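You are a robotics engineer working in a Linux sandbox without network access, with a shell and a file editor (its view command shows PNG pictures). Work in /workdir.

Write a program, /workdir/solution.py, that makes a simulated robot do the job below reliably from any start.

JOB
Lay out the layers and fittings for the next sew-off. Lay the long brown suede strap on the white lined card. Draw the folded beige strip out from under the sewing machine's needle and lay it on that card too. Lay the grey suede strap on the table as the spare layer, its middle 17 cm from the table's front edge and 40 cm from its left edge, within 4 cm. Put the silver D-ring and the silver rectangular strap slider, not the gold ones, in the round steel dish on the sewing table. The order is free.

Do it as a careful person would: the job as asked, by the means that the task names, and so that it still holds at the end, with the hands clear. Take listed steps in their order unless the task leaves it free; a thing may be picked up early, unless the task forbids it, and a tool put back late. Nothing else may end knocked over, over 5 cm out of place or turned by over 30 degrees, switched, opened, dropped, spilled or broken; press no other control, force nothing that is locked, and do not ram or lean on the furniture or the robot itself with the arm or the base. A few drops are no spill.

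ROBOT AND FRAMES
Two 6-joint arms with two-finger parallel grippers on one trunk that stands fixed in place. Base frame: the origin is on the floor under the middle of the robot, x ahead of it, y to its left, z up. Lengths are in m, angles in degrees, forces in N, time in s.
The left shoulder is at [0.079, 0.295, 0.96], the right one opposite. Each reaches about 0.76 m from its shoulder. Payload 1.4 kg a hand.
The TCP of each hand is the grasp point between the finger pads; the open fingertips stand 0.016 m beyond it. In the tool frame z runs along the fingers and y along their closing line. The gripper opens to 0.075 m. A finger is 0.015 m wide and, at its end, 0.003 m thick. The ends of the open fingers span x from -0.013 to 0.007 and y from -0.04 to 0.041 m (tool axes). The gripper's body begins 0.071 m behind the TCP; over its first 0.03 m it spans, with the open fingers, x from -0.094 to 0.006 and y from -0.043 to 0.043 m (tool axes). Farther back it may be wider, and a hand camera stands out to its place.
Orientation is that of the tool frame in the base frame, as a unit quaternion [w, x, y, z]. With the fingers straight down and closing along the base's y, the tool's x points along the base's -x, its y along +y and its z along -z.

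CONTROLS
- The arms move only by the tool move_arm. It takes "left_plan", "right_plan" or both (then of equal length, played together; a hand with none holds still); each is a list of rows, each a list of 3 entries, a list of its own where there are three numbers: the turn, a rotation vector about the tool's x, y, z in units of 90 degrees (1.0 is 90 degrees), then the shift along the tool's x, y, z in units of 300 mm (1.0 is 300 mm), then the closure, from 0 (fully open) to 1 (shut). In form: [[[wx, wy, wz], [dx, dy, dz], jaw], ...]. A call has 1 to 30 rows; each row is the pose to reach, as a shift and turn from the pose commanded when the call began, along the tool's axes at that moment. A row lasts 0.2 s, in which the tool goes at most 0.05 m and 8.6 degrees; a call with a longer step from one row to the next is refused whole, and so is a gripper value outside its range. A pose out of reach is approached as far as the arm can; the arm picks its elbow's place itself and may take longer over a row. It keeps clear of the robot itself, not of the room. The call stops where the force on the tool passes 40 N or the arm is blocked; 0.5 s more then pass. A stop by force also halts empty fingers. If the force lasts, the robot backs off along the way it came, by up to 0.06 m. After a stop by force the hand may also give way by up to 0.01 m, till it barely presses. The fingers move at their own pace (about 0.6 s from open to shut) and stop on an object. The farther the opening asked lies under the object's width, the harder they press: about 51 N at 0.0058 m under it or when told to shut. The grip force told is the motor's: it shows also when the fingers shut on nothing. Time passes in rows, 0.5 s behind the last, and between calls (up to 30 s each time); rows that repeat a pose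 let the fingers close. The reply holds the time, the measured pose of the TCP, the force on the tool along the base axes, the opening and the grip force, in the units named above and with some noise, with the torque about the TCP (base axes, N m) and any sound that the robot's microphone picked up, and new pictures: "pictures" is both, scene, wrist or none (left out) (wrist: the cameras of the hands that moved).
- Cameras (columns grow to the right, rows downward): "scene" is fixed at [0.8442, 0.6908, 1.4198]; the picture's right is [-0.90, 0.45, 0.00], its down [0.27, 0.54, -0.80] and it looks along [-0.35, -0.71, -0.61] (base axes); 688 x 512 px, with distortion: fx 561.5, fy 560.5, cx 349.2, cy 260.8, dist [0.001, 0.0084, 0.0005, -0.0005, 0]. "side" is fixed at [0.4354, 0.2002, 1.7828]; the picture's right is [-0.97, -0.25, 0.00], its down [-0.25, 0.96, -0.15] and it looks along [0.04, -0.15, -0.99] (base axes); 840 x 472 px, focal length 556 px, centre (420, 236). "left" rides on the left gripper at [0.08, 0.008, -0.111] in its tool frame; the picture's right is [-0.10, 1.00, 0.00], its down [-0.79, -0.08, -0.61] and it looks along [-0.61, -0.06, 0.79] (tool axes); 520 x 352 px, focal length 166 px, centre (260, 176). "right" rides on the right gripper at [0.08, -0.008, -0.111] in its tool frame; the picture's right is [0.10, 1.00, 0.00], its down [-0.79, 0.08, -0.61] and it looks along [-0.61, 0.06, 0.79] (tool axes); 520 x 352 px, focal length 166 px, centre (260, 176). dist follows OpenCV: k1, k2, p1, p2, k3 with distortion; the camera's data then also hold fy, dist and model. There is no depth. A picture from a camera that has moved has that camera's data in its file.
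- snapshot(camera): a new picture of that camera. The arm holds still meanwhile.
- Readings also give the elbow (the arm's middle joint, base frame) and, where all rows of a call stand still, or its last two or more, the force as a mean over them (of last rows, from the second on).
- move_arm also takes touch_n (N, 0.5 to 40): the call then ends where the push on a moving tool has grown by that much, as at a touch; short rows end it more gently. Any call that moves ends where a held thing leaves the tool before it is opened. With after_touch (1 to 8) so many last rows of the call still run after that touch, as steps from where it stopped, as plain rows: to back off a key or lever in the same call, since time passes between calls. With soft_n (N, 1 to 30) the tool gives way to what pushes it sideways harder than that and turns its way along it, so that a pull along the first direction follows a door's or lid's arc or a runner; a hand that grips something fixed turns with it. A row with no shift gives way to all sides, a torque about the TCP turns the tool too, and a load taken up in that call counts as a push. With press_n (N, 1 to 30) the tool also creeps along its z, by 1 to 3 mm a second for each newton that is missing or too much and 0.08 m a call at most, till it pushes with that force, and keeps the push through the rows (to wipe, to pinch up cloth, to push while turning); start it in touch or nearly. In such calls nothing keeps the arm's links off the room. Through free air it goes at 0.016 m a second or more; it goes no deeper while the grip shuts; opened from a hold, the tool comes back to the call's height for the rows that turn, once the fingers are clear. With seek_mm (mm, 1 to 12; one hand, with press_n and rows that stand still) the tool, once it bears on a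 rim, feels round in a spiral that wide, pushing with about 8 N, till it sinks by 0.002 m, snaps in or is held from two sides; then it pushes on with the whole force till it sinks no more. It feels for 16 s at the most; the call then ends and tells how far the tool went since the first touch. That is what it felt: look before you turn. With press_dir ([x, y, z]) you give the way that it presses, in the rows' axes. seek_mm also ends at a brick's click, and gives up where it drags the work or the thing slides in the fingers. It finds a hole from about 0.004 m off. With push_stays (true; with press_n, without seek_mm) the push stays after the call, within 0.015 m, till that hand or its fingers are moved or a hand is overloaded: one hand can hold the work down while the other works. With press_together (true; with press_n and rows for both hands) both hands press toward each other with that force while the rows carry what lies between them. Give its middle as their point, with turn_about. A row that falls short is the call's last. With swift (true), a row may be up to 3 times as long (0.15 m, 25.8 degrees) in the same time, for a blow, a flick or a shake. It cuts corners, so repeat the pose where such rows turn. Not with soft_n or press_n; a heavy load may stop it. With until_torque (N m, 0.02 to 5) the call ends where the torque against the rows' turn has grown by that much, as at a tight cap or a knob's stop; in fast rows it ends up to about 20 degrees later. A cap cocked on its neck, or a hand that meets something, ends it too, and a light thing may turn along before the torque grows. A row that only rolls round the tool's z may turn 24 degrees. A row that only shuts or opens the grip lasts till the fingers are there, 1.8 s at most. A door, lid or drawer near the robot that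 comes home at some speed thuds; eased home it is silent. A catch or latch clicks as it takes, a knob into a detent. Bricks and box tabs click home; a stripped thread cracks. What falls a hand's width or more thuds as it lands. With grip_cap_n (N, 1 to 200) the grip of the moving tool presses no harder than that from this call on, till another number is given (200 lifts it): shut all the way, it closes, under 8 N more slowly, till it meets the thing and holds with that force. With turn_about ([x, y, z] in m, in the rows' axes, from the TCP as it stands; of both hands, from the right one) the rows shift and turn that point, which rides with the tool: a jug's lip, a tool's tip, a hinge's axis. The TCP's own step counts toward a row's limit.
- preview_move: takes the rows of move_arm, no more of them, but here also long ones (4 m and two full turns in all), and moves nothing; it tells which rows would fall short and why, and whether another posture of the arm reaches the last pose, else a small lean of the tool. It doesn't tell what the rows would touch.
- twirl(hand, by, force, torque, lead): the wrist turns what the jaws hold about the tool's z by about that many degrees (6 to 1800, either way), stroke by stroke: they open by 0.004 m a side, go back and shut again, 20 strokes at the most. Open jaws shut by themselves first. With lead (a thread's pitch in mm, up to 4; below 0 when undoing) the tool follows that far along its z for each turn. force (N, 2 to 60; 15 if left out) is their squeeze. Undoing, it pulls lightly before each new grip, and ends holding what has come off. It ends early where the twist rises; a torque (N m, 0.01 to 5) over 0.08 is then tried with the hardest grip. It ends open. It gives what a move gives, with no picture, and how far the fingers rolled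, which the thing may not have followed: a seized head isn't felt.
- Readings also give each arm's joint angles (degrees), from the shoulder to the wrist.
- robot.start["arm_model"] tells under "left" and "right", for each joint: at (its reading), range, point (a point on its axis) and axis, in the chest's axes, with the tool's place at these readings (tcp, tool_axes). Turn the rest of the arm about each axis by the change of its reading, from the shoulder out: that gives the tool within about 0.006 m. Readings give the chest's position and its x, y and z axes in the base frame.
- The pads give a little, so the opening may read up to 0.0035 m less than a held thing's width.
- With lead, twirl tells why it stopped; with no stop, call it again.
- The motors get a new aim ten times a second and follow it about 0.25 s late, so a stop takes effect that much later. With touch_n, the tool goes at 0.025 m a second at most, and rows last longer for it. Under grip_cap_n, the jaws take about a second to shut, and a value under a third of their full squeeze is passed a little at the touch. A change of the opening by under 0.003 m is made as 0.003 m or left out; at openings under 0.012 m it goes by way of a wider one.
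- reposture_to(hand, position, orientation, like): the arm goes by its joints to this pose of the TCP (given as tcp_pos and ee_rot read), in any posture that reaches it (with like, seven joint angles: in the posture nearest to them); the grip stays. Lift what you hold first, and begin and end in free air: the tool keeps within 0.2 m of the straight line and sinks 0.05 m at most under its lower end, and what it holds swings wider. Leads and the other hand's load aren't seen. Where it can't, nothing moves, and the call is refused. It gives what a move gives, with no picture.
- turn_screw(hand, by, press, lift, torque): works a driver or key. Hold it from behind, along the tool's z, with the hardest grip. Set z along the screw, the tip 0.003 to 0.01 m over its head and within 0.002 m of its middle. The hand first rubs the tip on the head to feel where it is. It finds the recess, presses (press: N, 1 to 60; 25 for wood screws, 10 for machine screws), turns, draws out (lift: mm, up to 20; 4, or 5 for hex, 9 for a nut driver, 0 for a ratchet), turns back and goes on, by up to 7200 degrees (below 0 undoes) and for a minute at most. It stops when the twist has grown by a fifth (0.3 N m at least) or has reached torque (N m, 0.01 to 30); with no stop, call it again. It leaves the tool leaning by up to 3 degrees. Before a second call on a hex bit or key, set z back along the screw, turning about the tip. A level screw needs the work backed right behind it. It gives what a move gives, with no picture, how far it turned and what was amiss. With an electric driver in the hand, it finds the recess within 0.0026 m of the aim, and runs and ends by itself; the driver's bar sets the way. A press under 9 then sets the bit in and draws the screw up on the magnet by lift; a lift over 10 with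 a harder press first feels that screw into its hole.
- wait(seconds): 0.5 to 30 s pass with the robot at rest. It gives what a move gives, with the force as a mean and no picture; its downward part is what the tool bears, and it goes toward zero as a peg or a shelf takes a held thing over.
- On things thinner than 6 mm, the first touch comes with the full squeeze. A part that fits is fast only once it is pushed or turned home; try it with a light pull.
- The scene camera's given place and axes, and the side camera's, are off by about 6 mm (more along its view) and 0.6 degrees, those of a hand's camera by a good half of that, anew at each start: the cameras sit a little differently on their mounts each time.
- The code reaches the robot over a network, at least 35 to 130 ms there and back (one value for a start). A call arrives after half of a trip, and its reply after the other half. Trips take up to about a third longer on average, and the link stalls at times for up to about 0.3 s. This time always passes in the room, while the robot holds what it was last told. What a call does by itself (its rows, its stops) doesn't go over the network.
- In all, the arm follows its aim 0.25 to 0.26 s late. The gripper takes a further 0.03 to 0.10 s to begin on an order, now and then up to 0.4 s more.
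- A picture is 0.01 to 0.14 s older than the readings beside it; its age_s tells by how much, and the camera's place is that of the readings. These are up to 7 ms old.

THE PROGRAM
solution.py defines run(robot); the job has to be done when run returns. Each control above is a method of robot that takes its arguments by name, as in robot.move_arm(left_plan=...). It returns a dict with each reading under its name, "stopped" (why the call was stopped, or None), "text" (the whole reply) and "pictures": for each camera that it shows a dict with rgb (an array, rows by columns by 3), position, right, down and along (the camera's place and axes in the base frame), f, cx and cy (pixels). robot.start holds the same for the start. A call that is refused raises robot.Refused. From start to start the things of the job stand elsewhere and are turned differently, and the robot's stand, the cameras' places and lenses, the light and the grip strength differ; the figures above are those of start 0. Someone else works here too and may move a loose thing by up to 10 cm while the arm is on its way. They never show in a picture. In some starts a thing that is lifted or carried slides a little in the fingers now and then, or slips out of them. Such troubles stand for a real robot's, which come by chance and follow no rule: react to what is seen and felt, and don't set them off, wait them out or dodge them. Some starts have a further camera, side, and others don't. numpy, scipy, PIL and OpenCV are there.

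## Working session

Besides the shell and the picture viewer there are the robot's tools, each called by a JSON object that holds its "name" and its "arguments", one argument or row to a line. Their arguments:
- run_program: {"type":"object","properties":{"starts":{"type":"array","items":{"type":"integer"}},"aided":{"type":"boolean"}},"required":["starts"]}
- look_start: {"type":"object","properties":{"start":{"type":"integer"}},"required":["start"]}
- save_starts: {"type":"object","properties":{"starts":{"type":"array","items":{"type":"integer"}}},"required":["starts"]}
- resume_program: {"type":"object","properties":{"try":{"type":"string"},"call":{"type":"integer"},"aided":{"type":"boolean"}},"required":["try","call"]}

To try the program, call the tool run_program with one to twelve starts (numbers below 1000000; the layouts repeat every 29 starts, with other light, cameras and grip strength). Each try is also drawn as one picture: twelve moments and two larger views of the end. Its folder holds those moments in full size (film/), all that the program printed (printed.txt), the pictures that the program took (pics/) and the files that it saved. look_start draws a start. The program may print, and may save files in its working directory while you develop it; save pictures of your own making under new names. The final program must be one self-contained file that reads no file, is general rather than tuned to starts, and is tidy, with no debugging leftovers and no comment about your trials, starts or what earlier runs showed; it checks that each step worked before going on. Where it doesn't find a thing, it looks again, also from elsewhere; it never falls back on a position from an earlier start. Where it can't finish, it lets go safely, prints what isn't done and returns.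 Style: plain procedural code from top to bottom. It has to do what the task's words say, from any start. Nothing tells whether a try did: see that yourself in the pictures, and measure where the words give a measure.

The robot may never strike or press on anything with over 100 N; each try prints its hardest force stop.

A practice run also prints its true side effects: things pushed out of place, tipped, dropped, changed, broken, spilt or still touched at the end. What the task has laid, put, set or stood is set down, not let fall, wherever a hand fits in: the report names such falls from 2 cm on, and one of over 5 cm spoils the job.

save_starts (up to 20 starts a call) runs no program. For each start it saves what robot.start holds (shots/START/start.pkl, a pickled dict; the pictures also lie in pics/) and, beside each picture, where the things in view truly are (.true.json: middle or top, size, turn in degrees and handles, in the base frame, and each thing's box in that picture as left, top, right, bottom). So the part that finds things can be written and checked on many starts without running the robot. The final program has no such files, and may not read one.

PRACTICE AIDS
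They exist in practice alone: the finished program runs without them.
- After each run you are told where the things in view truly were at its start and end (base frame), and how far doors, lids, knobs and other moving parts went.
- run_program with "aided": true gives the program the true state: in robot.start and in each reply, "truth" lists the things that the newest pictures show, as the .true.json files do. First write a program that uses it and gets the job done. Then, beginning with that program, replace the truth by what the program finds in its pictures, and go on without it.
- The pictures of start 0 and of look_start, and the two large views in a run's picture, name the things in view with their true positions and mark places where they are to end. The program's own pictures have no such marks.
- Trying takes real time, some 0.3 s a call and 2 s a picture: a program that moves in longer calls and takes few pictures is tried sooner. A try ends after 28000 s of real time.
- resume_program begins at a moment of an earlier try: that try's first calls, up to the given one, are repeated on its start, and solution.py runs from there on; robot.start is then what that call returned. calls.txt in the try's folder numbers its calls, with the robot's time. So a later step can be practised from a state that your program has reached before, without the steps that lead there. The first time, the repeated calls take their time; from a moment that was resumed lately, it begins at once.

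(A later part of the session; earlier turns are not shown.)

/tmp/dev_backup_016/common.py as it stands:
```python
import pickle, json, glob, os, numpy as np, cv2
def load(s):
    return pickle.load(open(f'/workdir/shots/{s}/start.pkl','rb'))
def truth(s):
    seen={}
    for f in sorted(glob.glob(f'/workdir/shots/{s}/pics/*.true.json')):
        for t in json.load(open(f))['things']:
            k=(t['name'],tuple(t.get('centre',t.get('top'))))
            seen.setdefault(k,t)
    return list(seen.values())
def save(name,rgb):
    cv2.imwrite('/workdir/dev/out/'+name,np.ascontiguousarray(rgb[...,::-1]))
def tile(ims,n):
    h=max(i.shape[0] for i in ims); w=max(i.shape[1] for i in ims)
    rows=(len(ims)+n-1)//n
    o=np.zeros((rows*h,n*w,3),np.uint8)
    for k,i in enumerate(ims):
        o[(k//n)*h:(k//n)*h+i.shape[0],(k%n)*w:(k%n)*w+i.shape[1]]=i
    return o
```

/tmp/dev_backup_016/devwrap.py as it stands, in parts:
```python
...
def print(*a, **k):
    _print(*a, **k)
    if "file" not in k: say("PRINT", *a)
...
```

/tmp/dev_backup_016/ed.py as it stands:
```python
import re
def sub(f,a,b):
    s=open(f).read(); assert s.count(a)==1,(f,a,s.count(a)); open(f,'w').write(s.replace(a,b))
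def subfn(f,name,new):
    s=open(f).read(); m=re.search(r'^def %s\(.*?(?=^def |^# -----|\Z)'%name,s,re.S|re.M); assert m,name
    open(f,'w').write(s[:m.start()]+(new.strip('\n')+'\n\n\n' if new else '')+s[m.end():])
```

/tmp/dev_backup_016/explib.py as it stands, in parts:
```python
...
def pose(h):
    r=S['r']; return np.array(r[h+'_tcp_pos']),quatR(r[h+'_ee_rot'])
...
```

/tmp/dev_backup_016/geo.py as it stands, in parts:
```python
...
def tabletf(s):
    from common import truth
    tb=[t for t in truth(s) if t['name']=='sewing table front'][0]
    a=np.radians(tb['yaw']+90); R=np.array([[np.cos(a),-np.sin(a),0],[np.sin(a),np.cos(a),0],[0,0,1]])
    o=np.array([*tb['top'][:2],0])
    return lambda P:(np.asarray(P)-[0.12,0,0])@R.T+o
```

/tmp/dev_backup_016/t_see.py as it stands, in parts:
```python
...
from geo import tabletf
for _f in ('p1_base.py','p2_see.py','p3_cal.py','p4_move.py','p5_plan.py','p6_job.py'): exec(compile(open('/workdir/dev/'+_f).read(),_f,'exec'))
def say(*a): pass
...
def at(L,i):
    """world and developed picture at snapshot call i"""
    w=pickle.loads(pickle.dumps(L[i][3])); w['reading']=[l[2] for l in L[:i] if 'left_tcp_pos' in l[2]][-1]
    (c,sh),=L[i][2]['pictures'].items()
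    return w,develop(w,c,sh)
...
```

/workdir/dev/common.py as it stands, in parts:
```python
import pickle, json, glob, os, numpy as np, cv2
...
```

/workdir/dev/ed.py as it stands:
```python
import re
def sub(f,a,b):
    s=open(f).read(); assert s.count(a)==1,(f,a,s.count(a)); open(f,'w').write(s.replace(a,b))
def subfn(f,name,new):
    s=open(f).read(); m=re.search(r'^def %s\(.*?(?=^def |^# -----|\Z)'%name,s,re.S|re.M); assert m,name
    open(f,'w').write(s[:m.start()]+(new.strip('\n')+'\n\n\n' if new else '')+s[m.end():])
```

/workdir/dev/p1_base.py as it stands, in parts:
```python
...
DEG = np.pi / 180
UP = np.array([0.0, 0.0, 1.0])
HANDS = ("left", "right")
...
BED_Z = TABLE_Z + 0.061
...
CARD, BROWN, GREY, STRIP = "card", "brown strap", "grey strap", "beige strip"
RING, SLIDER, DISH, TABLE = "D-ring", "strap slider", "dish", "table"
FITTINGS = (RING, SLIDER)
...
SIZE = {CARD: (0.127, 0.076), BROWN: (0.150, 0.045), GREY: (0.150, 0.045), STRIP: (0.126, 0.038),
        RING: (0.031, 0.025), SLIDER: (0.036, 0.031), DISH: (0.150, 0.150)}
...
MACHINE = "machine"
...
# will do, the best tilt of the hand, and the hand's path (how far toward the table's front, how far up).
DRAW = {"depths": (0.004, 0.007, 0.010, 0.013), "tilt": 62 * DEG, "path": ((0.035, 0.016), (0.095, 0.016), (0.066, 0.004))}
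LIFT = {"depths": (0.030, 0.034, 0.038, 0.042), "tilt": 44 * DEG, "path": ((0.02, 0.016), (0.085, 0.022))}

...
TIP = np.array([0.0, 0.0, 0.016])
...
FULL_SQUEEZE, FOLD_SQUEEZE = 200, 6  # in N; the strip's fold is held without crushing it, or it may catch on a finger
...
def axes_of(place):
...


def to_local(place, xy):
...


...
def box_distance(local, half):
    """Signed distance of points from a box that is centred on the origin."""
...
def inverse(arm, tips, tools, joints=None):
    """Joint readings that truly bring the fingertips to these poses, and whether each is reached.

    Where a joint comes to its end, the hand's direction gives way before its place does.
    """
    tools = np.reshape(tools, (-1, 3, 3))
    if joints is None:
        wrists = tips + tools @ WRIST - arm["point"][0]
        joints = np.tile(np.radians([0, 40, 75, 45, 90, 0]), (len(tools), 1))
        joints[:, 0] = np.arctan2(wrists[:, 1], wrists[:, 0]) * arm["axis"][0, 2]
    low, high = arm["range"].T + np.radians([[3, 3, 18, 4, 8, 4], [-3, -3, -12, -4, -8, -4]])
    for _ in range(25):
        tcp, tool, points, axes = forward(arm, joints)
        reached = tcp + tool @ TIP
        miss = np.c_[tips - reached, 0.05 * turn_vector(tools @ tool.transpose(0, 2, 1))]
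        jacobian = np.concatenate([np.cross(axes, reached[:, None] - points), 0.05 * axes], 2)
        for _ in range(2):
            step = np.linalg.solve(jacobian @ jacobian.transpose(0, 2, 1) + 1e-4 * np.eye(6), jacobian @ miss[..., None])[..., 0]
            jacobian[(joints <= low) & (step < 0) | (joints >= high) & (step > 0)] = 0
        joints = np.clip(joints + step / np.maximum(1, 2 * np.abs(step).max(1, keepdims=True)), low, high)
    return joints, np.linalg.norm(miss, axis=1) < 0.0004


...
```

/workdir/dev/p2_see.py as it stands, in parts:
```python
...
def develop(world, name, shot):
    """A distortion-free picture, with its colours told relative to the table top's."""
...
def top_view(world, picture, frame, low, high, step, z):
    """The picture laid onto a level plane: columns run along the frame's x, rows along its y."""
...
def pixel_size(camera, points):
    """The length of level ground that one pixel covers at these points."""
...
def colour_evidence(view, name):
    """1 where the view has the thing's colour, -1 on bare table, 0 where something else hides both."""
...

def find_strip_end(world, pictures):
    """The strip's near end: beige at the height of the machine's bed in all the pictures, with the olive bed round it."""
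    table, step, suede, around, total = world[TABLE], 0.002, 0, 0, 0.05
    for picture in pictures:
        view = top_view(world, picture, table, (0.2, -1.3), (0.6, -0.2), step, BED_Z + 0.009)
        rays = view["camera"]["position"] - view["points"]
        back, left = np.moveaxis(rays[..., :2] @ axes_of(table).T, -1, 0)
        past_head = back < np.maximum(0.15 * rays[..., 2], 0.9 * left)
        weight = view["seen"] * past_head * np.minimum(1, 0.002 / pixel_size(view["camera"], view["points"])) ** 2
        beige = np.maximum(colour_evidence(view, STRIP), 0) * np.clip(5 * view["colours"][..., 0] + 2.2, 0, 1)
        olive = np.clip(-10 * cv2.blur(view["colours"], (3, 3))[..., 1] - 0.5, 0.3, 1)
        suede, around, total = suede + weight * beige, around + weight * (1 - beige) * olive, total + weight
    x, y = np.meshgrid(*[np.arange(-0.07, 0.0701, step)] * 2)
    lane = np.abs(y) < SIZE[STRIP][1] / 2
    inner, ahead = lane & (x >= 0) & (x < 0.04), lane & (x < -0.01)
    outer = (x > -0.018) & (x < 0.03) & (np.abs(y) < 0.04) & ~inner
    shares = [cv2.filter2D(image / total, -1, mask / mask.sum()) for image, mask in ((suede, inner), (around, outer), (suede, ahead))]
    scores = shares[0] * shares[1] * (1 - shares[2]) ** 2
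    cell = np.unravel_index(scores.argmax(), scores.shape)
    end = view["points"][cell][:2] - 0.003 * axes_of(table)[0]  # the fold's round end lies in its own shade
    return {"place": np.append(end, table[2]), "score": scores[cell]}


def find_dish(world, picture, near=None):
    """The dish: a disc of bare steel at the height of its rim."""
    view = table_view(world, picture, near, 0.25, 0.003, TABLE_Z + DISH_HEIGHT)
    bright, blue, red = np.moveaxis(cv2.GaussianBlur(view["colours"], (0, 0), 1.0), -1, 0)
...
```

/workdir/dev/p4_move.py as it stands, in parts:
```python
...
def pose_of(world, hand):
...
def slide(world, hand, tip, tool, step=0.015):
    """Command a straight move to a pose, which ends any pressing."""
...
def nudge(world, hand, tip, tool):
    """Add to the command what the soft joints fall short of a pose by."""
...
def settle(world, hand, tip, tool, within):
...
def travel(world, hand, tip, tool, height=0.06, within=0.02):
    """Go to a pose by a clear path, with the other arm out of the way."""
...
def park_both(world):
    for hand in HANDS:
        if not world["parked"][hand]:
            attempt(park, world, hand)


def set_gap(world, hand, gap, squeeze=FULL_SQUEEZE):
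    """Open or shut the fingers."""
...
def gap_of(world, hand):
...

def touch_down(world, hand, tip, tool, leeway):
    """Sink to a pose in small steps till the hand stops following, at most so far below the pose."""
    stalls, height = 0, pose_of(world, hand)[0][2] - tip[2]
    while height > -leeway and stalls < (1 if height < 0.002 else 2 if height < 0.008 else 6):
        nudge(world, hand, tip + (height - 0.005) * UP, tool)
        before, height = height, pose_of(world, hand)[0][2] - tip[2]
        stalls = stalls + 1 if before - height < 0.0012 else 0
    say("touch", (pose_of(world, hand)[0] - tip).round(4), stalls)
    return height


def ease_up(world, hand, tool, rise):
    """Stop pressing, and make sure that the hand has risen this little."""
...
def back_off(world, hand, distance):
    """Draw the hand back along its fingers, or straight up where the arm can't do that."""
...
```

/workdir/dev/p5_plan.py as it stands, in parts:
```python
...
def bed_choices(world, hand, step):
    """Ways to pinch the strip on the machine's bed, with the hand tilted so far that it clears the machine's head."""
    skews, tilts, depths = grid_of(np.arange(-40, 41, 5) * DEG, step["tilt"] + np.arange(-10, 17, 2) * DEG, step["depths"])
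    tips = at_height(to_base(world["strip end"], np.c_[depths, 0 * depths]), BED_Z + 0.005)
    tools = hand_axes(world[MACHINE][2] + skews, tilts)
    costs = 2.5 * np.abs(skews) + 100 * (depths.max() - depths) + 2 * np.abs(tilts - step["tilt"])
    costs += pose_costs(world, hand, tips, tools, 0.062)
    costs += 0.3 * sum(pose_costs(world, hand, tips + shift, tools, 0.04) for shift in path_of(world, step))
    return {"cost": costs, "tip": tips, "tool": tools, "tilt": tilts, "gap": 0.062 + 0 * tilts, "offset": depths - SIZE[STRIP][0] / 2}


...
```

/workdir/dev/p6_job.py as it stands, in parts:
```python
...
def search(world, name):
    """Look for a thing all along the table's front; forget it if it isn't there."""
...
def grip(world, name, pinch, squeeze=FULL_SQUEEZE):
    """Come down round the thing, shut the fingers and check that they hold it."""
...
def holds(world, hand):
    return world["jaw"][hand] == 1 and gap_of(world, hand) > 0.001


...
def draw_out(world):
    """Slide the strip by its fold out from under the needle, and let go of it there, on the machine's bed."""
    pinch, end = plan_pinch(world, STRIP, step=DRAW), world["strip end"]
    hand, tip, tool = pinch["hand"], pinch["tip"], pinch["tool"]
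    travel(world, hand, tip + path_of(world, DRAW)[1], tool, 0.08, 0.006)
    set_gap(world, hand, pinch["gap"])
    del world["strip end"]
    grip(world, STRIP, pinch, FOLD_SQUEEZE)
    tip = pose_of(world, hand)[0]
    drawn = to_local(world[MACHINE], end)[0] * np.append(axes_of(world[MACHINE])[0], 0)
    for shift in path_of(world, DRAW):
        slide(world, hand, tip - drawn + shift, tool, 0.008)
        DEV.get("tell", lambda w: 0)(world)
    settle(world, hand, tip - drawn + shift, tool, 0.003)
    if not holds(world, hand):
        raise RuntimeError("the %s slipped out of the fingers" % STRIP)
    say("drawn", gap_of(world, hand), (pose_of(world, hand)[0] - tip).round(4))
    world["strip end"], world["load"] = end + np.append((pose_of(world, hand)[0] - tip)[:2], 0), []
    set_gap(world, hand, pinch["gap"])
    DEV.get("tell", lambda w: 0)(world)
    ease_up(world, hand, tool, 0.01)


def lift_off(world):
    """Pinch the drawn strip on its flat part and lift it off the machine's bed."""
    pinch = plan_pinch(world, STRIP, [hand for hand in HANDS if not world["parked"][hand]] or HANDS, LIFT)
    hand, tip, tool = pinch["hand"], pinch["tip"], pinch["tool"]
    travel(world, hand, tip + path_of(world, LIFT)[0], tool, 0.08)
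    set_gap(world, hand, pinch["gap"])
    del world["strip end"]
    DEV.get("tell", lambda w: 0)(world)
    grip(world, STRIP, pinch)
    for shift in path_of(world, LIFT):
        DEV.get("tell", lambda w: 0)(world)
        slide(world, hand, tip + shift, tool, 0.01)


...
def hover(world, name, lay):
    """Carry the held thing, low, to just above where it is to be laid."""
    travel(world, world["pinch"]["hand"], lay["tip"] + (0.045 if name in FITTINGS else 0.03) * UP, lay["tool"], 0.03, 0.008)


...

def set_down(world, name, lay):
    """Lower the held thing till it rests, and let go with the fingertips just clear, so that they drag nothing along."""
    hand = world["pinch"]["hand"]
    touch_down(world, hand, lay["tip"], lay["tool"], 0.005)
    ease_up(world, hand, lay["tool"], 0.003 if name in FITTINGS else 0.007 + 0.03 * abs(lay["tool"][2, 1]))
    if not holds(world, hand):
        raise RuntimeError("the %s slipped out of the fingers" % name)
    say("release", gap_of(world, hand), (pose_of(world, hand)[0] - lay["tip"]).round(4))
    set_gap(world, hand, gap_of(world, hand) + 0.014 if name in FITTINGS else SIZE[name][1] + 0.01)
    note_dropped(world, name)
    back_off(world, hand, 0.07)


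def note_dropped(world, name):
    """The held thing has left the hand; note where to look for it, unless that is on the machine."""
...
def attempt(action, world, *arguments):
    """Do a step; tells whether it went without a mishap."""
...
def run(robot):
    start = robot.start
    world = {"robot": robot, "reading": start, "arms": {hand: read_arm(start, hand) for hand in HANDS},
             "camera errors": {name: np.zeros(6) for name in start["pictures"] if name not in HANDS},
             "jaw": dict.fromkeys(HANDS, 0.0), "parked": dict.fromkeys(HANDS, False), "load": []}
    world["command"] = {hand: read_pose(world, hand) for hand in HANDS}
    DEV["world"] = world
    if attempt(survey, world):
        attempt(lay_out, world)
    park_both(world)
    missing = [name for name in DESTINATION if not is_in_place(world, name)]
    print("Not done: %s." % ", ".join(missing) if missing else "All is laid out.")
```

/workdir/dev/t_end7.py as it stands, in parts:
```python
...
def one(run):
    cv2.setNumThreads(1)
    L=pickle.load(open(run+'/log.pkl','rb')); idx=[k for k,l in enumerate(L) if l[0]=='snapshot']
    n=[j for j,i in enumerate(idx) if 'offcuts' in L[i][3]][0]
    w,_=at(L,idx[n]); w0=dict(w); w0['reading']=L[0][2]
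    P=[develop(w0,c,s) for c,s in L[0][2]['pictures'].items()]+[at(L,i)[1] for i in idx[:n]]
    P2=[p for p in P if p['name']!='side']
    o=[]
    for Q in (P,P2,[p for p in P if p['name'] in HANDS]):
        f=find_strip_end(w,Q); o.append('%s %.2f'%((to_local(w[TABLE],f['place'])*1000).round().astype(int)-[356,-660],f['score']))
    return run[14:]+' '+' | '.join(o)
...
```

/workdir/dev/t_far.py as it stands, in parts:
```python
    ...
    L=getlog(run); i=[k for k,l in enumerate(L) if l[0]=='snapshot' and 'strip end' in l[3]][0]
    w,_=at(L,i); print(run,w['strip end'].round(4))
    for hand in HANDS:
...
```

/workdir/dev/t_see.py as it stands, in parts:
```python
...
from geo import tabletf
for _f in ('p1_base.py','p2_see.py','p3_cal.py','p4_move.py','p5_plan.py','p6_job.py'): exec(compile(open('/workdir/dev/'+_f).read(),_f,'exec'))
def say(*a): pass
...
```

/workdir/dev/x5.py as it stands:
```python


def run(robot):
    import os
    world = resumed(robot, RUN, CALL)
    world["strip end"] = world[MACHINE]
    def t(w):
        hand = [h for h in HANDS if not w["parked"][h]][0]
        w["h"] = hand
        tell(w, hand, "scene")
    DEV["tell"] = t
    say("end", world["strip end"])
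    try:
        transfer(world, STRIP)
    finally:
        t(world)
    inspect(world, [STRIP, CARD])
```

```bash
cd /workdir/dev && python3 - <<'E'
from t_see import *
import re
for run in sorted(glob.glob('/workdir/runs/0*')):
    try: L=pickle.load(open(run+'/log.pkl','rb'))
    except Exception as e: continue
    m=min((l[2][h+'_joint angles'][3],i,h) for i,l in enumerate(L) if 'left_joint angles' in l[2] for h in HANDS)
    oo=[(i,l[2][('left' if 'left_plan' in l[1] else 'right')+'_joint angles'],[x for x in l[2]['text'].split('\n') if 'out of reach' in x][0][:150]) for i,l in enumerate(L) if l[0]=='move_arm' and 'out of reach' in l[2]['text']]
    if m[0]<30 or oo: print(run[14:],m,oo[:2])
E
cat > t_end8.py <<'E'
from t_see import *
import multiprocessing as mp
def fse(world, pictures, K, Z):
    table, step, suede, around, total = world[TABLE], 0.002, 0, 0, 1e-3 if K else 0.05
    for picture in pictures:
        view = top_view(world, picture, table, (0.2, -1.3), (0.6, -0.2), step, BED_Z + Z)
        rays = view["camera"]["position"] - view["points"]
        back, left = np.moveaxis(rays[..., :2] @ axes_of(table).T, -1, 0)
        past_head = back < np.maximum(0.15 * rays[..., 2], 0.9 * left)
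        weight = view["seen"] * past_head * np.minimum(1, 0.002 / pixel_size(view["camera"], view["points"])) ** 2
        weight = weight / (1 + (K * back / rays[..., 2]) ** 2)
        beige = np.maximum(colour_evidence(view, STRIP), 0) * np.clip(5 * view["colours"][..., 0] + 2.2, 0, 1)
        olive = np.clip(-10 * cv2.blur(view["colours"], (3, 3))[..., 1] - 0.5, 0.3, 1)
        suede, around, total = suede + weight * beige, around + weight * (1 - beige) * olive, total + weight
    x, y = np.meshgrid(*[np.arange(-0.07, 0.0701, step)] * 2)
    lane = np.abs(y) < SIZE[STRIP][1] / 2
    inner, ahead = lane & (x >= 0) & (x < 0.04), lane & (x < -0.01)
    outer = (x > -0.018) & (x < 0.03) & (np.abs(y) < 0.04) & ~inner
    shares = [cv2.filter2D(image / total, -1, mask / mask.sum()) for image, mask in ((suede, inner), (around, outer), (suede, ahead))]
    scores = shares[0] * shares[1] * (1 - shares[2]) ** 2
    cell = np.unravel_index(scores.argmax(), scores.shape)
    return view["points"][cell][:2], scores[cell]
def load_(run):
    L=pickle.load(open(run+'/log.pkl','rb')); idx=[k for k,l in enumerate(L) if l[0]=='snapshot']
    n=[j for j,i in enumerate(idx) if 'offcuts' in L[i][3]][0]
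    w,_=at(L,idx[n]); w0=dict(w); w0['reading']=L[0][2]
    return w,[develop(w0,c,s) for c,s in L[0][2]['pictures'].items()]+[at(L,i)[1] for i in idx[:n]]
def one(run):
    cv2.setNumThreads(1)
    w,P=load_(run); s=int(run.split('start')[1])%29; T=tabletf(s); tr=np.array(T([0.346,0.1,0.83]))[:2]
    P2=[p for p in P if p['name']!='side']; o=[]
    for K,Z in ((0,0.009),(2,0.009),(4,0.009),(2,0.012),(2,0.006)):
        for Q in (P,P2):
            p,sc=fse(w,Q,K,Z); o.append([*(axes_of(w[TABLE])@(p-tr)*1000),sc])
    return run[14:],np.array(o)
if __name__=='__main__':
    R=mp.Pool(2).map(one,sorted(sum([glob.glob('/workdir/runs/'+a+'*') for a in sys.argv[1:]],[])))
    for n,o in R: print('%13s'%n,' '.join('%3d,%3d(%.2f)'%tuple(x) for x in o))
    A=np.array([o for _,o in R]); print(np.median(A,0).round(2).T); print(A.std(0).round(2).T); print(A.min(0).round(2).T); print(A.max(0).round(2).T)
E
python3 t_end8.py 019 016 014 011 | tail -46 | cut -c1-160
```

```text
005_start0 (26.7, 50, 'right') []
008_start32 (16.7, 202, 'right') [(83, [-5.6, 48.4, 0.0, 41.9, 87.7, 88.6, -38.3], 'right hand out of reach, approached as far as the arm can: row 8 (row 8: joint 4 at its end (1 is at the shoulder); short by 0.003 m and 4.0 degrees)'), (86, [-5.2, 49.7, 0.0, 41.8, 87.9, 88.7, -40.2], 'right hand out of reach, approached as far as the arm can: row 3 (row 3: joint 4 at its end (1 is at the shoulder); short by 0.021 m and 2.0 degrees)')]
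009_start33 (17.8, 169, 'right') []
009_start36 (22.1, 73, 'left') []
009_start46 (16.3, 101, 'right') []
010_start46 (16.5, 19, 'right') []
011_start60 (21.8, 94, 'right') []
011_start62 (20.8, 53, 'right') []
011_start64 (19.0, 265, 'left') []
011_start65 (18.8, 103, 'left') []
011_start71 (23.0, 148, 'left') []
011_start75 (18.5, 260, 'left') []
013_start75 (29.6, 8, 'right') []
014_start104 (20.4, 254, 'left') []
014_start89 (27.0, 172, 'right') []
014_start91 (18.4, 178, 'left') []
014_start93 (21.1, 75, 'right') []
014_start94 (20.1, 101, 'left') []
015_start104 (26.2, 8, 'right') []
016_start120 (22.7, 178, 'left') []
016_start123 (17.9, 95, 'left') []
016_start126 (28.4, 286, 'left') []
016_start128 (22.0, 75, 'right') []
016_start132 (19.2, 152, 'left') []
016_start133 (18.4, 52, 'right') []
016_start142 (21.6, 227, 'left') []
016_start144 (26.6, 234, 'left') []
017_start142 (28.5, 31, 'left') []
019_start147 (25.0, 130, 'right') []
019_start149 (23.8, 268, 'left') []
019_start152 (17.7, 91, 'left') []
019_start158 (22.4, 207, 'left') []
019_start159 (22.8, 239, 'left') []
019_start162 (21.4, 72, 'right') []
019_start166 (17.6, 214, 'left') []
019_start171 (28.2, 130, 'left') []
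  011_start60   3, -3(0.76)   3, -3(0.73)   3, -1(0.85)   3, -3(0.86)   3, -1(0.86)   3, -3(0.86)   3, -1(0.83)   5,  0(0.83)   3, -3(0.85)   3, -5(0.85)
  011_start62  -4,  0(0.76)  -4, -1(0.71)  -2,  0(0.82)  -2,  0(0.77)  -2,  0(0.81)  -2,  0(0.77)  -4,  2(0.80)  -2,  4(0.74)  -2, -1(0.81)  -2, -3(0.77)
  011_start64   0,  2(0.65)  -4,  2(0.60)   1,  2(0.86)   1,  0(0.83)   1,  2(0.87)   1,  0(0.86)   0,  0(0.80)   0, -1(0.81)   1,  2(0.88)   1,  4(0.84)
  011_start65  -3,  9(0.60)  -5,  9(0.63)   0,  7(0.67)   0,  9(0.77)   0,  7(0.67)   0,  9(0.78)  -1,  5(0.65)  -1,  7(0.70)   0,  9(0.68)   2, 11(0.80)
  011_start71   1,  2(0.75)   1,  2(0.71)   3,  2(0.85)   3,  2(0.83)   3,  2(0.85)   3,  2(0.84)   1,  4(0.83)   3,  6(0.81)   3,  0(0.83)   3, -1(0.82)
  011_start75   0,  5(0.72)   0,  5(0.67)   1,  5(0.79)   1,  5(0.79)   1,  5(0.79)   1,  5(0.79)   0,  5(0.78)   0,  9(0.74)   1,  5(0.79)   3,  1(0.79)
 014_start104   2,  0(0.69)   2,  0(0.70)   2,  0(0.75)   2,  0(0.84)   2,  0(0.74)   2,  0(0.85)   0,  0(0.71)   0, -3(0.83)   4,  2(0.75)   2,  4(0.84)
  014_start89   0,  1(0.73)   0,  0(0.67)   0,  1(0.85)   0,  0(0.79)   0,  1(0.86)   0,  0(0.80)   0,  3(0.84)  -2,  3(0.76)   1,  0(0.84)   1, -4(0.77)
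  014_start91  -1,  4(0.77)  -1,  4(0.73)  -1,  4(0.83)  -1,  4(0.80)  -1,  4(0.84)  -1,  2(0.80)  -1,  4(0.81)   0,  6(0.77)   0,  2(0.82)  -1,  0(0.80)
  014_start92  -1,  4(0.63)  -1,  4(0.71)  -1,  6(0.67)   0,  4(0.86)  -1,  6(0.67)   0,  4(0.87)  -1,  6(0.67)   0,  6(0.85)  -1,  4(0.66)  -1,  2(0.87)
  014_start93   4, -3(0.67)   0, -3(0.63)   6, -3(0.82)   6, -3(0.79)   6, -3(0.84)   6, -3(0.80)   6, -5(0.80)   6, -5(0.77)   8, -3(0.82)   8, -1(0.80)
  014_start94  -8,  4(0.62) -10,  4(0.63)  -4,  4(0.69)  -6,  4(0.73)  -4,  4(0.68)  -6,  4(0.74)  -6,  4(0.63)  -8,  0(0.66)  -2,  4(0.74)  -2,  4(0.79)
 016_start120  -3,  2(0.79)  -3,  2(0.77)  -3,  2(0.84)  -3,  2(0.86)  -3,  2(0.84)  -3,  2(0.86)  -3,  2(0.80)  -1,  6(0.82)  -1,  2(0.82)  -5, -1(0.83)
 016_start123   2,  5(0.53)   0,  7(0.60)   2,  5(0.56)   4,  5(0.80)   2,  5(0.52)   4,  5(0.82)   4,  7(0.53)   4,  9(0.76)   2,  5(0.57)   2,  3(0.83)
 016_start124 -10, -4(0.75) -10, -4(0.70)  -8, -2(0.88) -10, -2(0.86)  -8, -2(0.89) -10, -2(0.87)  -8, -2(0.85)  -8,  0(0.83)  -8, -4(0.88) -10, -4(0.88)
 016_start126  -2,  7(0.48)  -6,  7(0.54)   0,  5(0.45)  -6,  7(0.54)   0,  5(0.44)  -6,  7(0.52)  -2,  5(0.44) -12,  5(0.50)   0,  5(0.46)   0,  7(0.57)
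 016_start128   0,  0(0.48)   0,  0(0.63)   1, -1(0.41)   0,  2(0.80) -26, 30(0.40)   0,  2(0.83)   0, -1(0.39)  -2,  4(0.78)   1, -1(0.42)   1, -1(0.78)
 016_start132   3,  1(0.56)   3,  1(0.65)   5,  3(0.64)   5,  3(0.83)   5,  3(0.72)   5,  3(0.85)   3,  3(0.62)   5,  5(0.82)   5,  1(0.65)   5,  0(0.84)
 016_start133   0, -3(0.67)  -2, -3(0.69)   0, -3(0.74)   0, -3(0.86)   0, -3(0.77)   0, -3(0.88)  -2, -1(0.70)   0,  0(0.83)   0, -3(0.73)   0, -5(0.86)
 016_start135   1,  8(0.74)   1,  8(0.70)   1,  8(0.86)   1,  8(0.79)   3,  8(0.88)   1,  8(0.80)   1,  8(0.82)   0,  6(0.76)   3,  8(0.84)   3, 12(0.79)
 016_start142   1,  3(0.72)   0,  3(0.71)   1,  3(0.80)   1,  3(0.84)   1,  3(0.83)   1,  3(0.85)   1,  3(0.77)   1,  5(0.81)   1,  1(0.80)   1,  1(0.84)
 016_start144   5,  0(0.74)   5,  0(0.69)   5,  0(0.82)   5,  0(0.77)   5,  0(0.81)   5,  0(0.77)   5, -1(0.77)   5, -3(0.76)   5,  0(0.80)   7,  0(0.76)
 019_start147   1,  1(0.78)   0,  1(0.72)   1,  1(0.87)   1,  1(0.83)   1,  1(0.87)   1,  1(0.84)   1,  3(0.84)   3,  5(0.79)   3,  1(0.85)   1,  0(0.83)
 019_start149   1,  0(0.78)   0,  0(0.75)   1,  0(0.86)   1,  0(0.85)   1,  0(0.86)   1,  0(0.86)   1,  0(0.81)   3,  2(0.82)   3, -1(0.84)   0, -3(0.85)
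 019_start152 -11, 11(0.49)  -3, 11(0.62)   2,  9(0.48)   2, 11(0.83)   2,  9(0.51)   2,  9(0.86)   2,  9(0.47)   2,  7(0.78)   4,  9(0.48)   4, 11(0.86)
 019_start155   5,  4(0.68)   1,  2(0.65)   5,  4(0.83)   5,  2(0.82)   5,  4(0.84)   5,  2(0.84)   5,  2(0.77)   5, -1(0.81)   7,  4(0.87)   7,  4(0.84)
 019_start158   1,  7(0.67)   1,  5(0.67)   1,  7(0.66)   1,  7(0.68)   1,  7(0.65)   1,  7(0.66)   1,  7(0.65)  -4,  5(0.64)   3,  7(0.66)   7,  7(0.69)
 019_start159   3,  3(0.61)   0,  3(0.57)   3,  3(0.75)   3,  5(0.78)   3,  3(0.77)   3,  5(0.80)   1,  5(0.70)   3,  7(0.74)   5,  3(0.76)   5,  3(0.78)
 019_start162   0,  2(0.76)   0,  2(0.74)   0,  2(0.87)   0,  2(0.91)   0,  2(0.90)   0,  2(0.93)   0,  4(0.85)   0,  4(0.90)   0,  2(0.85)   0,  0(0.91)
 019_start166  -4,  4(0.65)  -6,  4(0.62)   1,  6(0.81)  -6,  2(0.64)   1,  6(0.83)  -6,  2(0.62)   0,  6(0.78) -12,  2(0.58)   1,  4(0.83)   0,  4(0.66)
 019_start171  -3,  6(0.60)  -5,  6(0.60)  -1,  6(0.67)  -1,  6(0.71)  -1,  6(0.68)  -1,  6(0.72)  -1,  4(0.66)  -1,  2(0.69)   0,  8(0.67)   0, 10(0.72)
 019_start173   3,  2(0.66)   3,  2(0.74)   3,  2(0.66)   3,  2(0.83)   3,  2(0.67)   3,  2(0.84)   3,  0(0.65)   3,  0(0.81)   3,  2(0.64)   3,  4(0.82)
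[[ 0.07 -0.66  1.44  1.4   1.44  1.4   0.76  0.51  1.52  1.51]
 [ 2.56  2.56  2.79  2.56  3.11  2.56  3.35  4.28  2.2   1.24]
 [ 0.68  0.68  0.81  0.81  0.81  0.83  0.77  0.78  0.8   0.82]]
[[4.22 3.85 3.1  3.9  5.79 3.9  3.31 4.86 3.26 3.9 ]
 [3.77 3.85 3.39 3.69 5.73 3.54 3.49 3.84 3.83 4.98]
 [0.09 0.06 0.13 0.07 0.13 0.08 0.12 0.08 0.12 0.07]]
[[-11.92 -10.98  -8.81 -10.81 -26.86 -10.81  -8.81 -12.53  -8.81 -10.81]
 [ -4.71  -4.71  -3.56  -3.56  -3.56  -3.56  -5.36  -5.36  -4.71  -5.56]
 [  0.48   0.54   0.41   0.54   0.4    0.52   0.39   0.5    0.42   0.57]]
[[ 5.27  5.27  6.85  6.85  6.85  6.85  6.85  6.85  8.85  8.85]
 [11.89 11.89  9.89 11.89 30.18  9.89  9.89  9.82  9.89 12.21]
 [ 0.79  0.77  0.88  0.91  0.9   0.93  0.85  0.9   0.88  0.91]]
```

```bash
cd /workdir/dev && python3 - <<'E'
from t_see import *
import re
rows=[]; empt=[]
for run in sorted(glob.glob('/workdir/runs/01[1-9]*')):
    T=open(run+'/say.txt').read().split('\n'); name=None
    for a,l in enumerate(T):
        m=re.match(r'\d+ pinch (.*?) (left|right) cost \S+ tilt (\S+)',l)
        if m: name,hand,tilt=m.group(1),m.group(2),int(m.group(3))
        m=re.match(r'(\d+) gap (\S+) (\S+) \[(.*)\]',l)
        if m and 'touch' in T[a-1]:
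            t=np.array(re.search(r'\[(.*)\]',T[a-1]).group(1).split(),float); p=np.array(m.group(4).split(),float)
            rows.append((name,tilt,float(m.group(2))*1000,float(m.group(3)),(p-t)[2]*1000,np.linalg.norm((p-t)[:2])*1000,run[14:]))
for n in ('brown strap','grey strap'):
    print(n); 
    for t in sorted({r[1] for r in rows if r[0]==n}):
        print(' ',t,' '.join('%.1f/%d/%d'%(r[2],r[4],r[5]) for r in rows if r[0]==n and r[1]==t))
print([ (r[2],r[6]) for r in rows if r[2]<2.2])
E
```

```text
brown strap
  -14 2.9/0/3 3.0/0/3
  -10 4.3/0/4
  -5 2.7/0/1
  5 2.7/0/1 2.7/0/1 3.5/0/4 2.8/0/2 2.7/0/3 3.5/0/1 3.5/0/2
  10 2.8/0/4 2.8/0/7 4.8/0/1 2.8/0/6
  14 2.9/0/4 8.5/0/3 5.5/0/1 2.8/0/4 2.8/0/7
  20 1.6/0/5 3.5/0/12 2.7/0/4
  25 6.2/1/20 2.9/0/4 0.0/1/16 2.9/0/3 4.1/1/15 4.7/0/9
  35 2.7/0/5 3.2/0/12 2.9/0/12 4.1/0/12 2.7/0/6 2.6/8/17
  40 5.1/1/2 4.8/0/8 6.4/0/2 6.5/0/5 4.4/0/8 1.1/11/24
grey strap
  -5 3.0/0/8 4.4/0/4 2.7/0/4 2.9/0/4
  5 6.6/1/4 4.8/2/4 4.2/0/0 3.2/1/5 3.6/0/2 3.4/2/5 6.2/1/2 3.1/1/5 6.2/0/5 4.7/1/3 6.4/1/4 7.4/1/2 3.5/0/2 5.8/0/4 2.9/0/6 2.9/0/5 7.0/1/4 3.2/0/2 3.4/1/3 6.2/0/1 6.3/0/5 4.6/1/4 6.5/2/2 6.3/2/3 7.3/2/4 5.0/1/3
  10 5.1/1/2 4.6/1/4
[(0.0, '011_start60'), (1.2, '011_start60'), (1.6, '011_start64'), (1.6, '011_start64'), (0.0, '011_start64'), (0.0, '011_start64'), (0.0, '011_start64'), (0.0, '011_start64'), (2.1, '011_start75'), (0.0, '011_start75'), (0.0, '011_start75'), (0.0, '011_start75'), (0.0, '011_start75'), (0.0, '016_start126'), (0.0, '016_start126'), (0.0, '016_start126'), (0.0, '016_start126'), (0.0, '016_start126'), (0.0, '016_start126'), (0.0, '016_start133'), (0.0, '019_start149'), (0.0, '019_start149'), (0.0, '019_start149'), (1.1, '019_start149'), (0.0, '019_start152'), (1.4, '019_start162')]
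```

```bash
cd /workdir/dev && cp -r /workdir/dev /tmp/dev_backup_019
python3 - <<'E'
from ed import *
subfn('p2_see.py','find_strip_end','''def find_strip_end(world, pictures):
    """The strip's near end: beige at the height of the machine's bed in all the pictures, with the olive bed round it.

    Views from low in front count less, as they tell its distance badly; those past the machine's head don't count.
    """
    table, step, suede, around, total = world[TABLE], 0.002, 0, 0, 0.005
    for picture in pictures:
        view = top_view(world, picture, table, (0.2, -1.3), (0.6, -0.2), step, BED_Z + 0.0075)
        rays = view["camera"]["position"] - view["points"]
        back, left = np.moveaxis(rays[..., :2] @ axes_of(table).T / rays[..., 2:], -1, 0)
        weight = view["seen"] * (back < np.maximum(0.03, 0.9 * left)) / (1 + 4 * back ** 2)
        weight = weight * np.minimum(1, 0.002 / pixel_size(view["camera"], view["points"])) ** 2
        beige = np.maximum(colour_evidence(view, STRIP), 0) * np.clip(5 * view["colours"][..., 0] + 2.2, 0, 1)
        olive = np.clip(-10 * cv2.blur(view["colours"], (3, 3))[..., 1] - 0.5, 0.3, 1)
        suede, around, total = suede + weight * beige, around + weight * (1 - beige) * olive, total + weight
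    x, y = np.meshgrid(*[np.arange(-0.07, 0.0701, step)] * 2)
    lane = np.abs(y) < SIZE[STRIP][1] / 2
    inner, ahead = lane & (x >= 0) & (x < 0.04), lane & (x < -0.01)
    outer = (x > -0.018) & (x < 0.03) & (np.abs(y) < 0.04) & ~inner
    shares = [cv2.filter2D(image / total, -1, mask / mask.sum()) for image, mask in ((suede, inner), (around, outer), (suede, ahead))]
    scores = shares[0] * shares[1] * (1 - shares[2]) ** 2
    if MACHINE in world:
        scores *= box_distance(to_local(world[MACHINE], view["points"]) + (0.03, 0), (0.06, 0.04)) < 0
    cell = np.unravel_index(scores.argmax(), scores.shape)
    return {"place": np.append(view["points"][cell][:2], table[2]), "score": scores[cell]}
''')
E
sed -i 's/^    w,_=at(L,idx\[n\]); w0/    w,_=at(L,idx[n]); w.pop(MACHINE,0); w0/' t_end7.py; python3 t_end7.py 019 016 014 011
```

```text
011_start60 [ 8 -6] 0.86 | [ 8 -8] 0.85 | [ 8 -6] 0.60
011_start62 [ 8 -6] 0.81 | [ 8 -6] 0.77 | [ 8 -4] 0.66
011_start64 [ 6 -4] 0.87 | [ 6 -4] 0.84 | [ 0 -6] 0.54
011_start65 [ 4 -8] 0.67 | [ 4 -8] 0.78 | [ 2 -6] 0.72
011_start71 [ 8 -6] 0.84 | [ 8 -8] 0.82 | [ 8 -4] 0.65
011_start75 [ 8 -4] 0.80 | [ 8 -6] 0.77 | [ 8 -2] 0.61
014_start104 [ 6 -6] 0.75 | [ 6 -6] 0.84 | [10 -6] 0.56
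014_start89 [ 8 -4] 0.84 | [ 6 -8] 0.78 | [ 8 -6] 0.60
014_start91 [6 0] 0.83 | [ 4 -2] 0.80 | [4 2] 0.68
014_start92 [ 6 -6] 0.66 | [ 6 -8] 0.86 | [ 4 -8] 0.58
014_start93 [8 0] 0.82 | [8 0] 0.79 | [-2 -2] 0.59
014_start94 [ 4 -6] 0.71 | [ 4 -6] 0.76 | [ 0 -2] 0.77
016_start120 [ 8 -2] 0.83 | [ 6 -4] 0.85 | [ 8 -2] 0.68
016_start123 [2 0] 0.57 | [2 0] 0.81 | [-2  4] 0.58
016_start124 [ 8 -4] 0.88 | [ 6 -4] 0.87 | [ 4 -6] 0.60
016_start126 [ 6 -8] 0.46 | [ 2 -6] 0.53 | [ 2 -6] 0.53
016_start128 [ 6 -2] 0.42 | [ 4 -2] 0.78 | [ 8 -2] 0.53
016_start132 [ 8 -4] 0.65 | [ 8 -4] 0.84 | [ 6 -4] 0.52
016_start133 [ 6 -2] 0.74 | [ 6 -4] 0.86 | [4 0] 0.61
016_start135 [ 6 -8] 0.86 | [ 6 -6] 0.78 | [ 6 -8] 0.61
016_start142 [ 6 -4] 0.80 | [ 6 -4] 0.83 | [ 4 -2] 0.64
016_start144 [ 6 -6] 0.82 | [ 6 -6] 0.77 | [ 8 -6] 0.63
019_start147 [ 6 -4] 0.86 | [ 6 -6] 0.83 | [ 6 -2] 0.65
019_start149 [ 6 -4] 0.85 | [ 6 -4] 0.85 | [6 0] 0.68
019_start152 [ 4 -2] 0.48 | [4 0] 0.84 | [0 2] 0.67
019_start155 [ 6 -6] 0.85 | [ 6 -6] 0.82 | [-2 -8] 0.57
019_start158 [ 6 -6] 0.65 | [ 8 -6] 0.66 | [ 8 -6] 0.66
019_start159 [ 6 -4] 0.74 | [ 6 -4] 0.77 | [ 4 -6] 0.50
019_start162 [ 6 -4] 0.86 | [ 6 -4] 0.91 | [ 6 -2] 0.62
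019_start166 [ 6 -6] 0.81 | [ 2 -8] 0.63 | [ 2 -8] 0.63
019_start171 [ 6 -4] 0.67 | [ 6 -4] 0.71 | [ 2 -4] 0.50
019_start173 [ 6 -6] 0.65 | [ 6 -4] 0.82 | [ 8 -6] 0.66
```

```bash
cd /workdir/dev && python3 - <<'E'
from ed import *
sub('p1_base.py','''DRAW = {"depths": (0.004, 0.007, 0.010, 0.013), "tilt": 62 * DEG, "path": ((0.035, 0.016), (0.095, 0.016), (0.066, 0.004))}
LIFT = {"depths": (0.030, 0.034, 0.038, 0.042), "tilt": 44 * DEG, "path": ((0.02, 0.016), (0.085, 0.022))}''',
'''DRAW = {"depths": np.arange(0, 0.015, 0.002), "tilt": 62 * DEG, "path": ((0.035, 0.016), (0.095, 0.016), (0.070, 0.004))}
LIFT = {"depths": (0.026, 0.030, 0.034), "tilt": 44 * DEG, "path": ((0.02, 0.02), (0.085, 0.026))}''')
sub('p1_base.py','[[3, 3, 18, 4, 8, 4]','[[3, 3, 11, 4, 8, 4]')
sub('p5_plan.py','100 * (depths.max() - depths)','(120 * (depths.max() - depths)) ** 2')
subfn('p4_move.py','touch_down','''def touch_down(world, hand, tip, tool, leeway):
    """Sink to a pose in small steps till the hand stops following, at most so far below the pose."""
    stalls, lag, height = 0, 0, pose_of(world, hand)[0][2] - tip[2]
    while height > -leeway and lag < 0.035 and (height > 0.008 or stalls < (1 if height < 0.002 else 2)):
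        nudge(world, hand, tip + (height - 0.005) * UP, tool)
        before, height = height, pose_of(world, hand)[0][2] - tip[2]
        stalls, lag = stalls + 1 if before - height < 0.0012 else 0, lag + 0.005 - (before - height)
    say("touch", (pose_of(world, hand)[0] - tip).round(4), stalls, round(lag, 3))
    return height
''')
subfn('p6_job.py','grip','''def grip(world, name, pinch, leeway=0.009, squeeze=FULL_SQUEEZE):
    """Come down round the thing, shut the fingers and check that they hold it.

    Suede that buckles downward lifts the soft arm, and then hangs that far below the fingertips.
    """
    hand = pinch["hand"]
    slide(world, hand, pinch["tip"] + 0.014 * UP, pinch["tool"], 0.012)
    height = np.clip(pose_of(world, hand)[0][2] - pinch["tip"][2], 0.007, 0.014)
    settle(world, hand, pinch["tip"] + height * UP, pinch["tool"], 0.004)
    height = touch_down(world, hand, pinch["tip"], pinch["tool"], leeway)
    if height > 0.01:
        raise RuntimeError("the fingers met something beside the %s" % name)
    set_gap(world, hand, 0, squeeze)
    say("gap", gap_of(world, hand), world["reading"][hand + "_finger_force"], (pose_of(world, hand)[0] - pinch["tip"]).round(4))
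    if not holds(world, hand) or squeeze == FOLD_SQUEEZE and gap_of(world, hand) < 0.003:
        raise RuntimeError("the fingers missed the %s" % name)
    ahead = np.append(pinch["tool"][[1, 0], 1] * [1, -1], 0) @ pinch["tool"]
    radius = 0.006 if name in FITTINGS else 0.015
    spread = np.linspace(-1, 1, 7) * (SIZE[name][0] / 2 - radius) - pinch["offset"]
    world["load"] = [np.append(TIP + along * ahead + radius * UP @ pinch["tool"], radius) for along in spread]
    world["pinch"] = dict(pinch, hang=max(pose_of(world, hand)[0][2] - pinch["tip"][2] - height, 0))
''')
sub('p6_job.py','gap_of(world, hand) > 0.001','gap_of(world, hand) > 0.0003')
sub('p6_job.py','grip(world, STRIP, pinch, FOLD_SQUEEZE)\n    tip = pose_of(world, hand)[0]','grip(world, STRIP, pinch, squeeze=FOLD_SQUEEZE)\n    tip = pose_of(world, hand)[0]\n    world["bed level"] = tip[2]')
sub('p6_job.py','    grip(world, STRIP, pinch)\n','    grip(world, STRIP, pinch, leeway=0)\n')
sub('p5_plan.py','np.c_[depths, 0 * depths]), BED_Z + 0.005)','np.c_[depths, 0 * depths]), world["bed level"] - 0.003 * (step is LIFT))')
sub('p6_job.py','"parked": dict.fromkeys(HANDS, False), "load": []}','"parked": dict.fromkeys(HANDS, False), "load": [], "bed level": BED_Z + 0.005}')
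sub('p6_job.py','''    travel(world, world["pinch"]["hand"], lay["tip"] + (0.045 if name in FITTINGS else 0.03) * UP, lay["tool"], 0.03, 0.008)''',
'''    height = 0.045 if name in FITTINGS else 0.03 + world["pinch"]["hang"]
    travel(world, world["pinch"]["hand"], lay["tip"] + height * UP, lay["tool"], min(height, 0.04), 0.008)''')
subfn('p6_job.py','set_down','''def set_down(world, name, lay):
    """Lower the held thing till it rests, and let go with the fingertips just clear, so that they drag nothing along."""
    hand, hang = world["pinch"]["hand"], world["pinch"]["hang"]
    touch_down(world, hand, lay["tip"] + hang * UP, lay["tool"], 0.005)
    ease_up(world, hand, lay["tool"], 0.003 if name in FITTINGS else max(0.003, 0.007 - hang) + 0.03 * abs(lay["tool"][2, 1]))
    if not holds(world, hand):
        raise RuntimeError("the %s slipped out of the fingers" % name)
    say("release", gap_of(world, hand), (pose_of(world, hand)[0] - lay["tip"]).round(4))
    set_gap(world, hand, gap_of(world, hand) + 0.014 if name in FITTINGS else SIZE[name][1] + 0.01)
    note_dropped(world, name)
    back_off(world, hand, 0.07)
''')
sub('p6_job.py','''        if not world["parked"][hand]:
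            attempt(back_off, world, hand, 0.06)''','''        if not world["parked"][hand]:
            attempt(set_gap, world, hand, max(gap_of(world, hand), 0.03 if name in FITTINGS else 0.055))
            attempt(back_off, world, hand, 0.06)''')
E
sed -i 's/    world\["strip end"\] = world\[MACHINE\]$/    world["strip end"] = world[MACHINE] = world[MACHINE] + 0.0045 * np.append(axes_of(world[MACHINE])[0], 0); world["bed level"] = BED_Z + 0.005/' x5.py; cat x5.py; cat t_plan.py; sed -i "s/w,_=at(L,i); print/w,_=at(L,i); w['bed level']=BED_Z+0.005; w['strip end']=w[MACHINE]=w[MACHINE]+[0.0045,0,0]; print/" t_far.py; python3 t_far.py 019_start149 019_start158 | grep -v inf | cut -c1-110 | head -32
```

```text
def run(robot):
    import os
    world = resumed(robot, RUN, CALL)
    world["strip end"] = world[MACHINE] = world[MACHINE] + 0.0045 * np.append(axes_of(world[MACHINE])[0], 0); world["bed level"] = BED_Z + 0.005
    def t(w):
        hand = [h for h in HANDS if not w["parked"][h]][0]
        w["h"] = hand
        tell(w, hand, "scene")
    DEV["tell"] = t
    say("end", world["strip end"])
    try:
        transfer(world, STRIP)
    finally:
        t(world)
    inspect(world, [STRIP, CARD])
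from t_see import *
def full(s):
    d=load(s); w=mkworld(d,s); w.update(places(s)); w['load']=[]; w['parked']={'left':True,'right':True}
    w['strip end']=w[MACHINE]=np.r_[to_base(w[TABLE],[0.358+float(sys.argv[1]),-0.663]),w[TABLE][2]]
    return w
def desc(w,p): return '%s %.1f d%d t%d s%d'%(p['hand'][0],p['cost'],round(1000*to_local(w['strip end'],p['tip'])[0]),round(p['tilt']/DEG),round((np.arctan2(-p['tool'][0,1],p['tool'][1,1])-w[TABLE][2])/DEG))
if __name__=='__main__':
  for s in (map(int,sys.argv[2:]) if sys.argv[2:] else range(29)):
    w=full(s); t0=time.time(); p=plan_pinch(w,STRIP,step=DRAW); o=desc(w,p)
    w['strip end']=w['strip end']+np.append(path_of(w,DRAW)[-1][:2],0)
    p=plan_pinch(w,STRIP,[p['hand']],LIFT); l=plan_lay(w,p['hand'],goal_of(w,STRIP),p)
    print('%2d'%s,o,'|',desc(w,p),'| lay %.1f t%d turn %d'%(l['cost'],round(l['tilt']/DEG),round(wrap(l['heading']-w[CARD][2],np.pi)/DEG)),'%.0fs'%(time.time()-t0))
019_start149 [ 0.7389  0.001  -0.0023]
left 0.0 cost 3.87 tilt 66 skew -15 [26. 81. 30.  4. 99.  1.] room 12.1 ball 10
left 0.002 cost 3.33 tilt 66 skew -20 [24. 81. 30.  4. 93. -2.] room 12.1 ball 10
left 0.004 cost 2.91 tilt 66 skew -20 [24. 83. 26.  5. 93. -2.] room 12.1 ball 10
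left 0.006 cost 2.69 tilt 66 skew -20 [24. 85. 22.  8. 93. -2.] room 12.1 ball 10
left 0.008 cost 2.54 tilt 67 skew -20 [24. 83. 29.  1. 93. -2.] room 6.4 ball 10
left 0.01 cost 2.49 tilt 67 skew -20 [24. 84. 25.  3. 93. -2.] room 6.4 ball 10
left 0.012 cost 2.67 tilt 67 skew -20 [24. 87. 20.  6. 93. -2.] room 6.3 ball 10
left 0.014 cost 3.10 tilt 67 skew -20 [24. 90. 15.  8. 93. -2.] room 5.2 ball 10
right 0.0 cost 3.49 tilt 66 skew 9 [ 27.  80.  32.   2. 105.   4.] room 12.1 ball 21
right 0.002 cost 2.91 tilt 66 skew 9 [ 27.  81.  29.   3. 105.   4.] room 12.1 ball 21
right 0.004 cost 2.51 tilt 66 skew 9 [ 27.  83.  26.   5. 105.   4.] room 12.1 ball 21
right 0.006 cost 2.34 tilt 67 skew 9 [ 27.  81.  32.  -1. 106.   4.] room 6.4 ball 21
right 0.008 cost 2.13 tilt 67 skew 9 [ 27.  82.  29.   0. 105.   4.] room 6.4 ball 21
right 0.01 cost 2.09 tilt 67 skew 9 [ 27.  84.  25.   2. 105.   4.] room 6.4 ball 21
right 0.012 cost 2.29 tilt 67 skew 9 [ 27.  87.  20.   5. 105.   4.] room 6.3 ball 21
019_start158 [7.394e-01 7.700e-03 2.000e-04]
left 0.0 cost 5.13 tilt 67 skew -19 [24. 85. 25.  5. 94.  1.] room 6.4 ball 10
left 0.002 cost 4.77 tilt 67 skew -19 [24. 88. 19.  8. 93.  1.] room 6.3 ball 10
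right 0.0 cost 4.64 tilt 67 skew 20 [25. 81. 32. -0. 94. -1.] room 6.4 ball 21
right 0.002 cost 4.16 tilt 67 skew 15 [ 26.  84.  25.   4. 100.   2.] room 6.4 ball 21
right 0.004 cost 3.94 tilt 67 skew 15 [ 26.  87.  19.   7. 100.   2.] room 6.2 ball 21
[[-148.  173.]
 [ -88.  118.]
 [   2.  175.]
 [ -88.   88.]
 [   2.  178.]
 [-118.  118.]]
```

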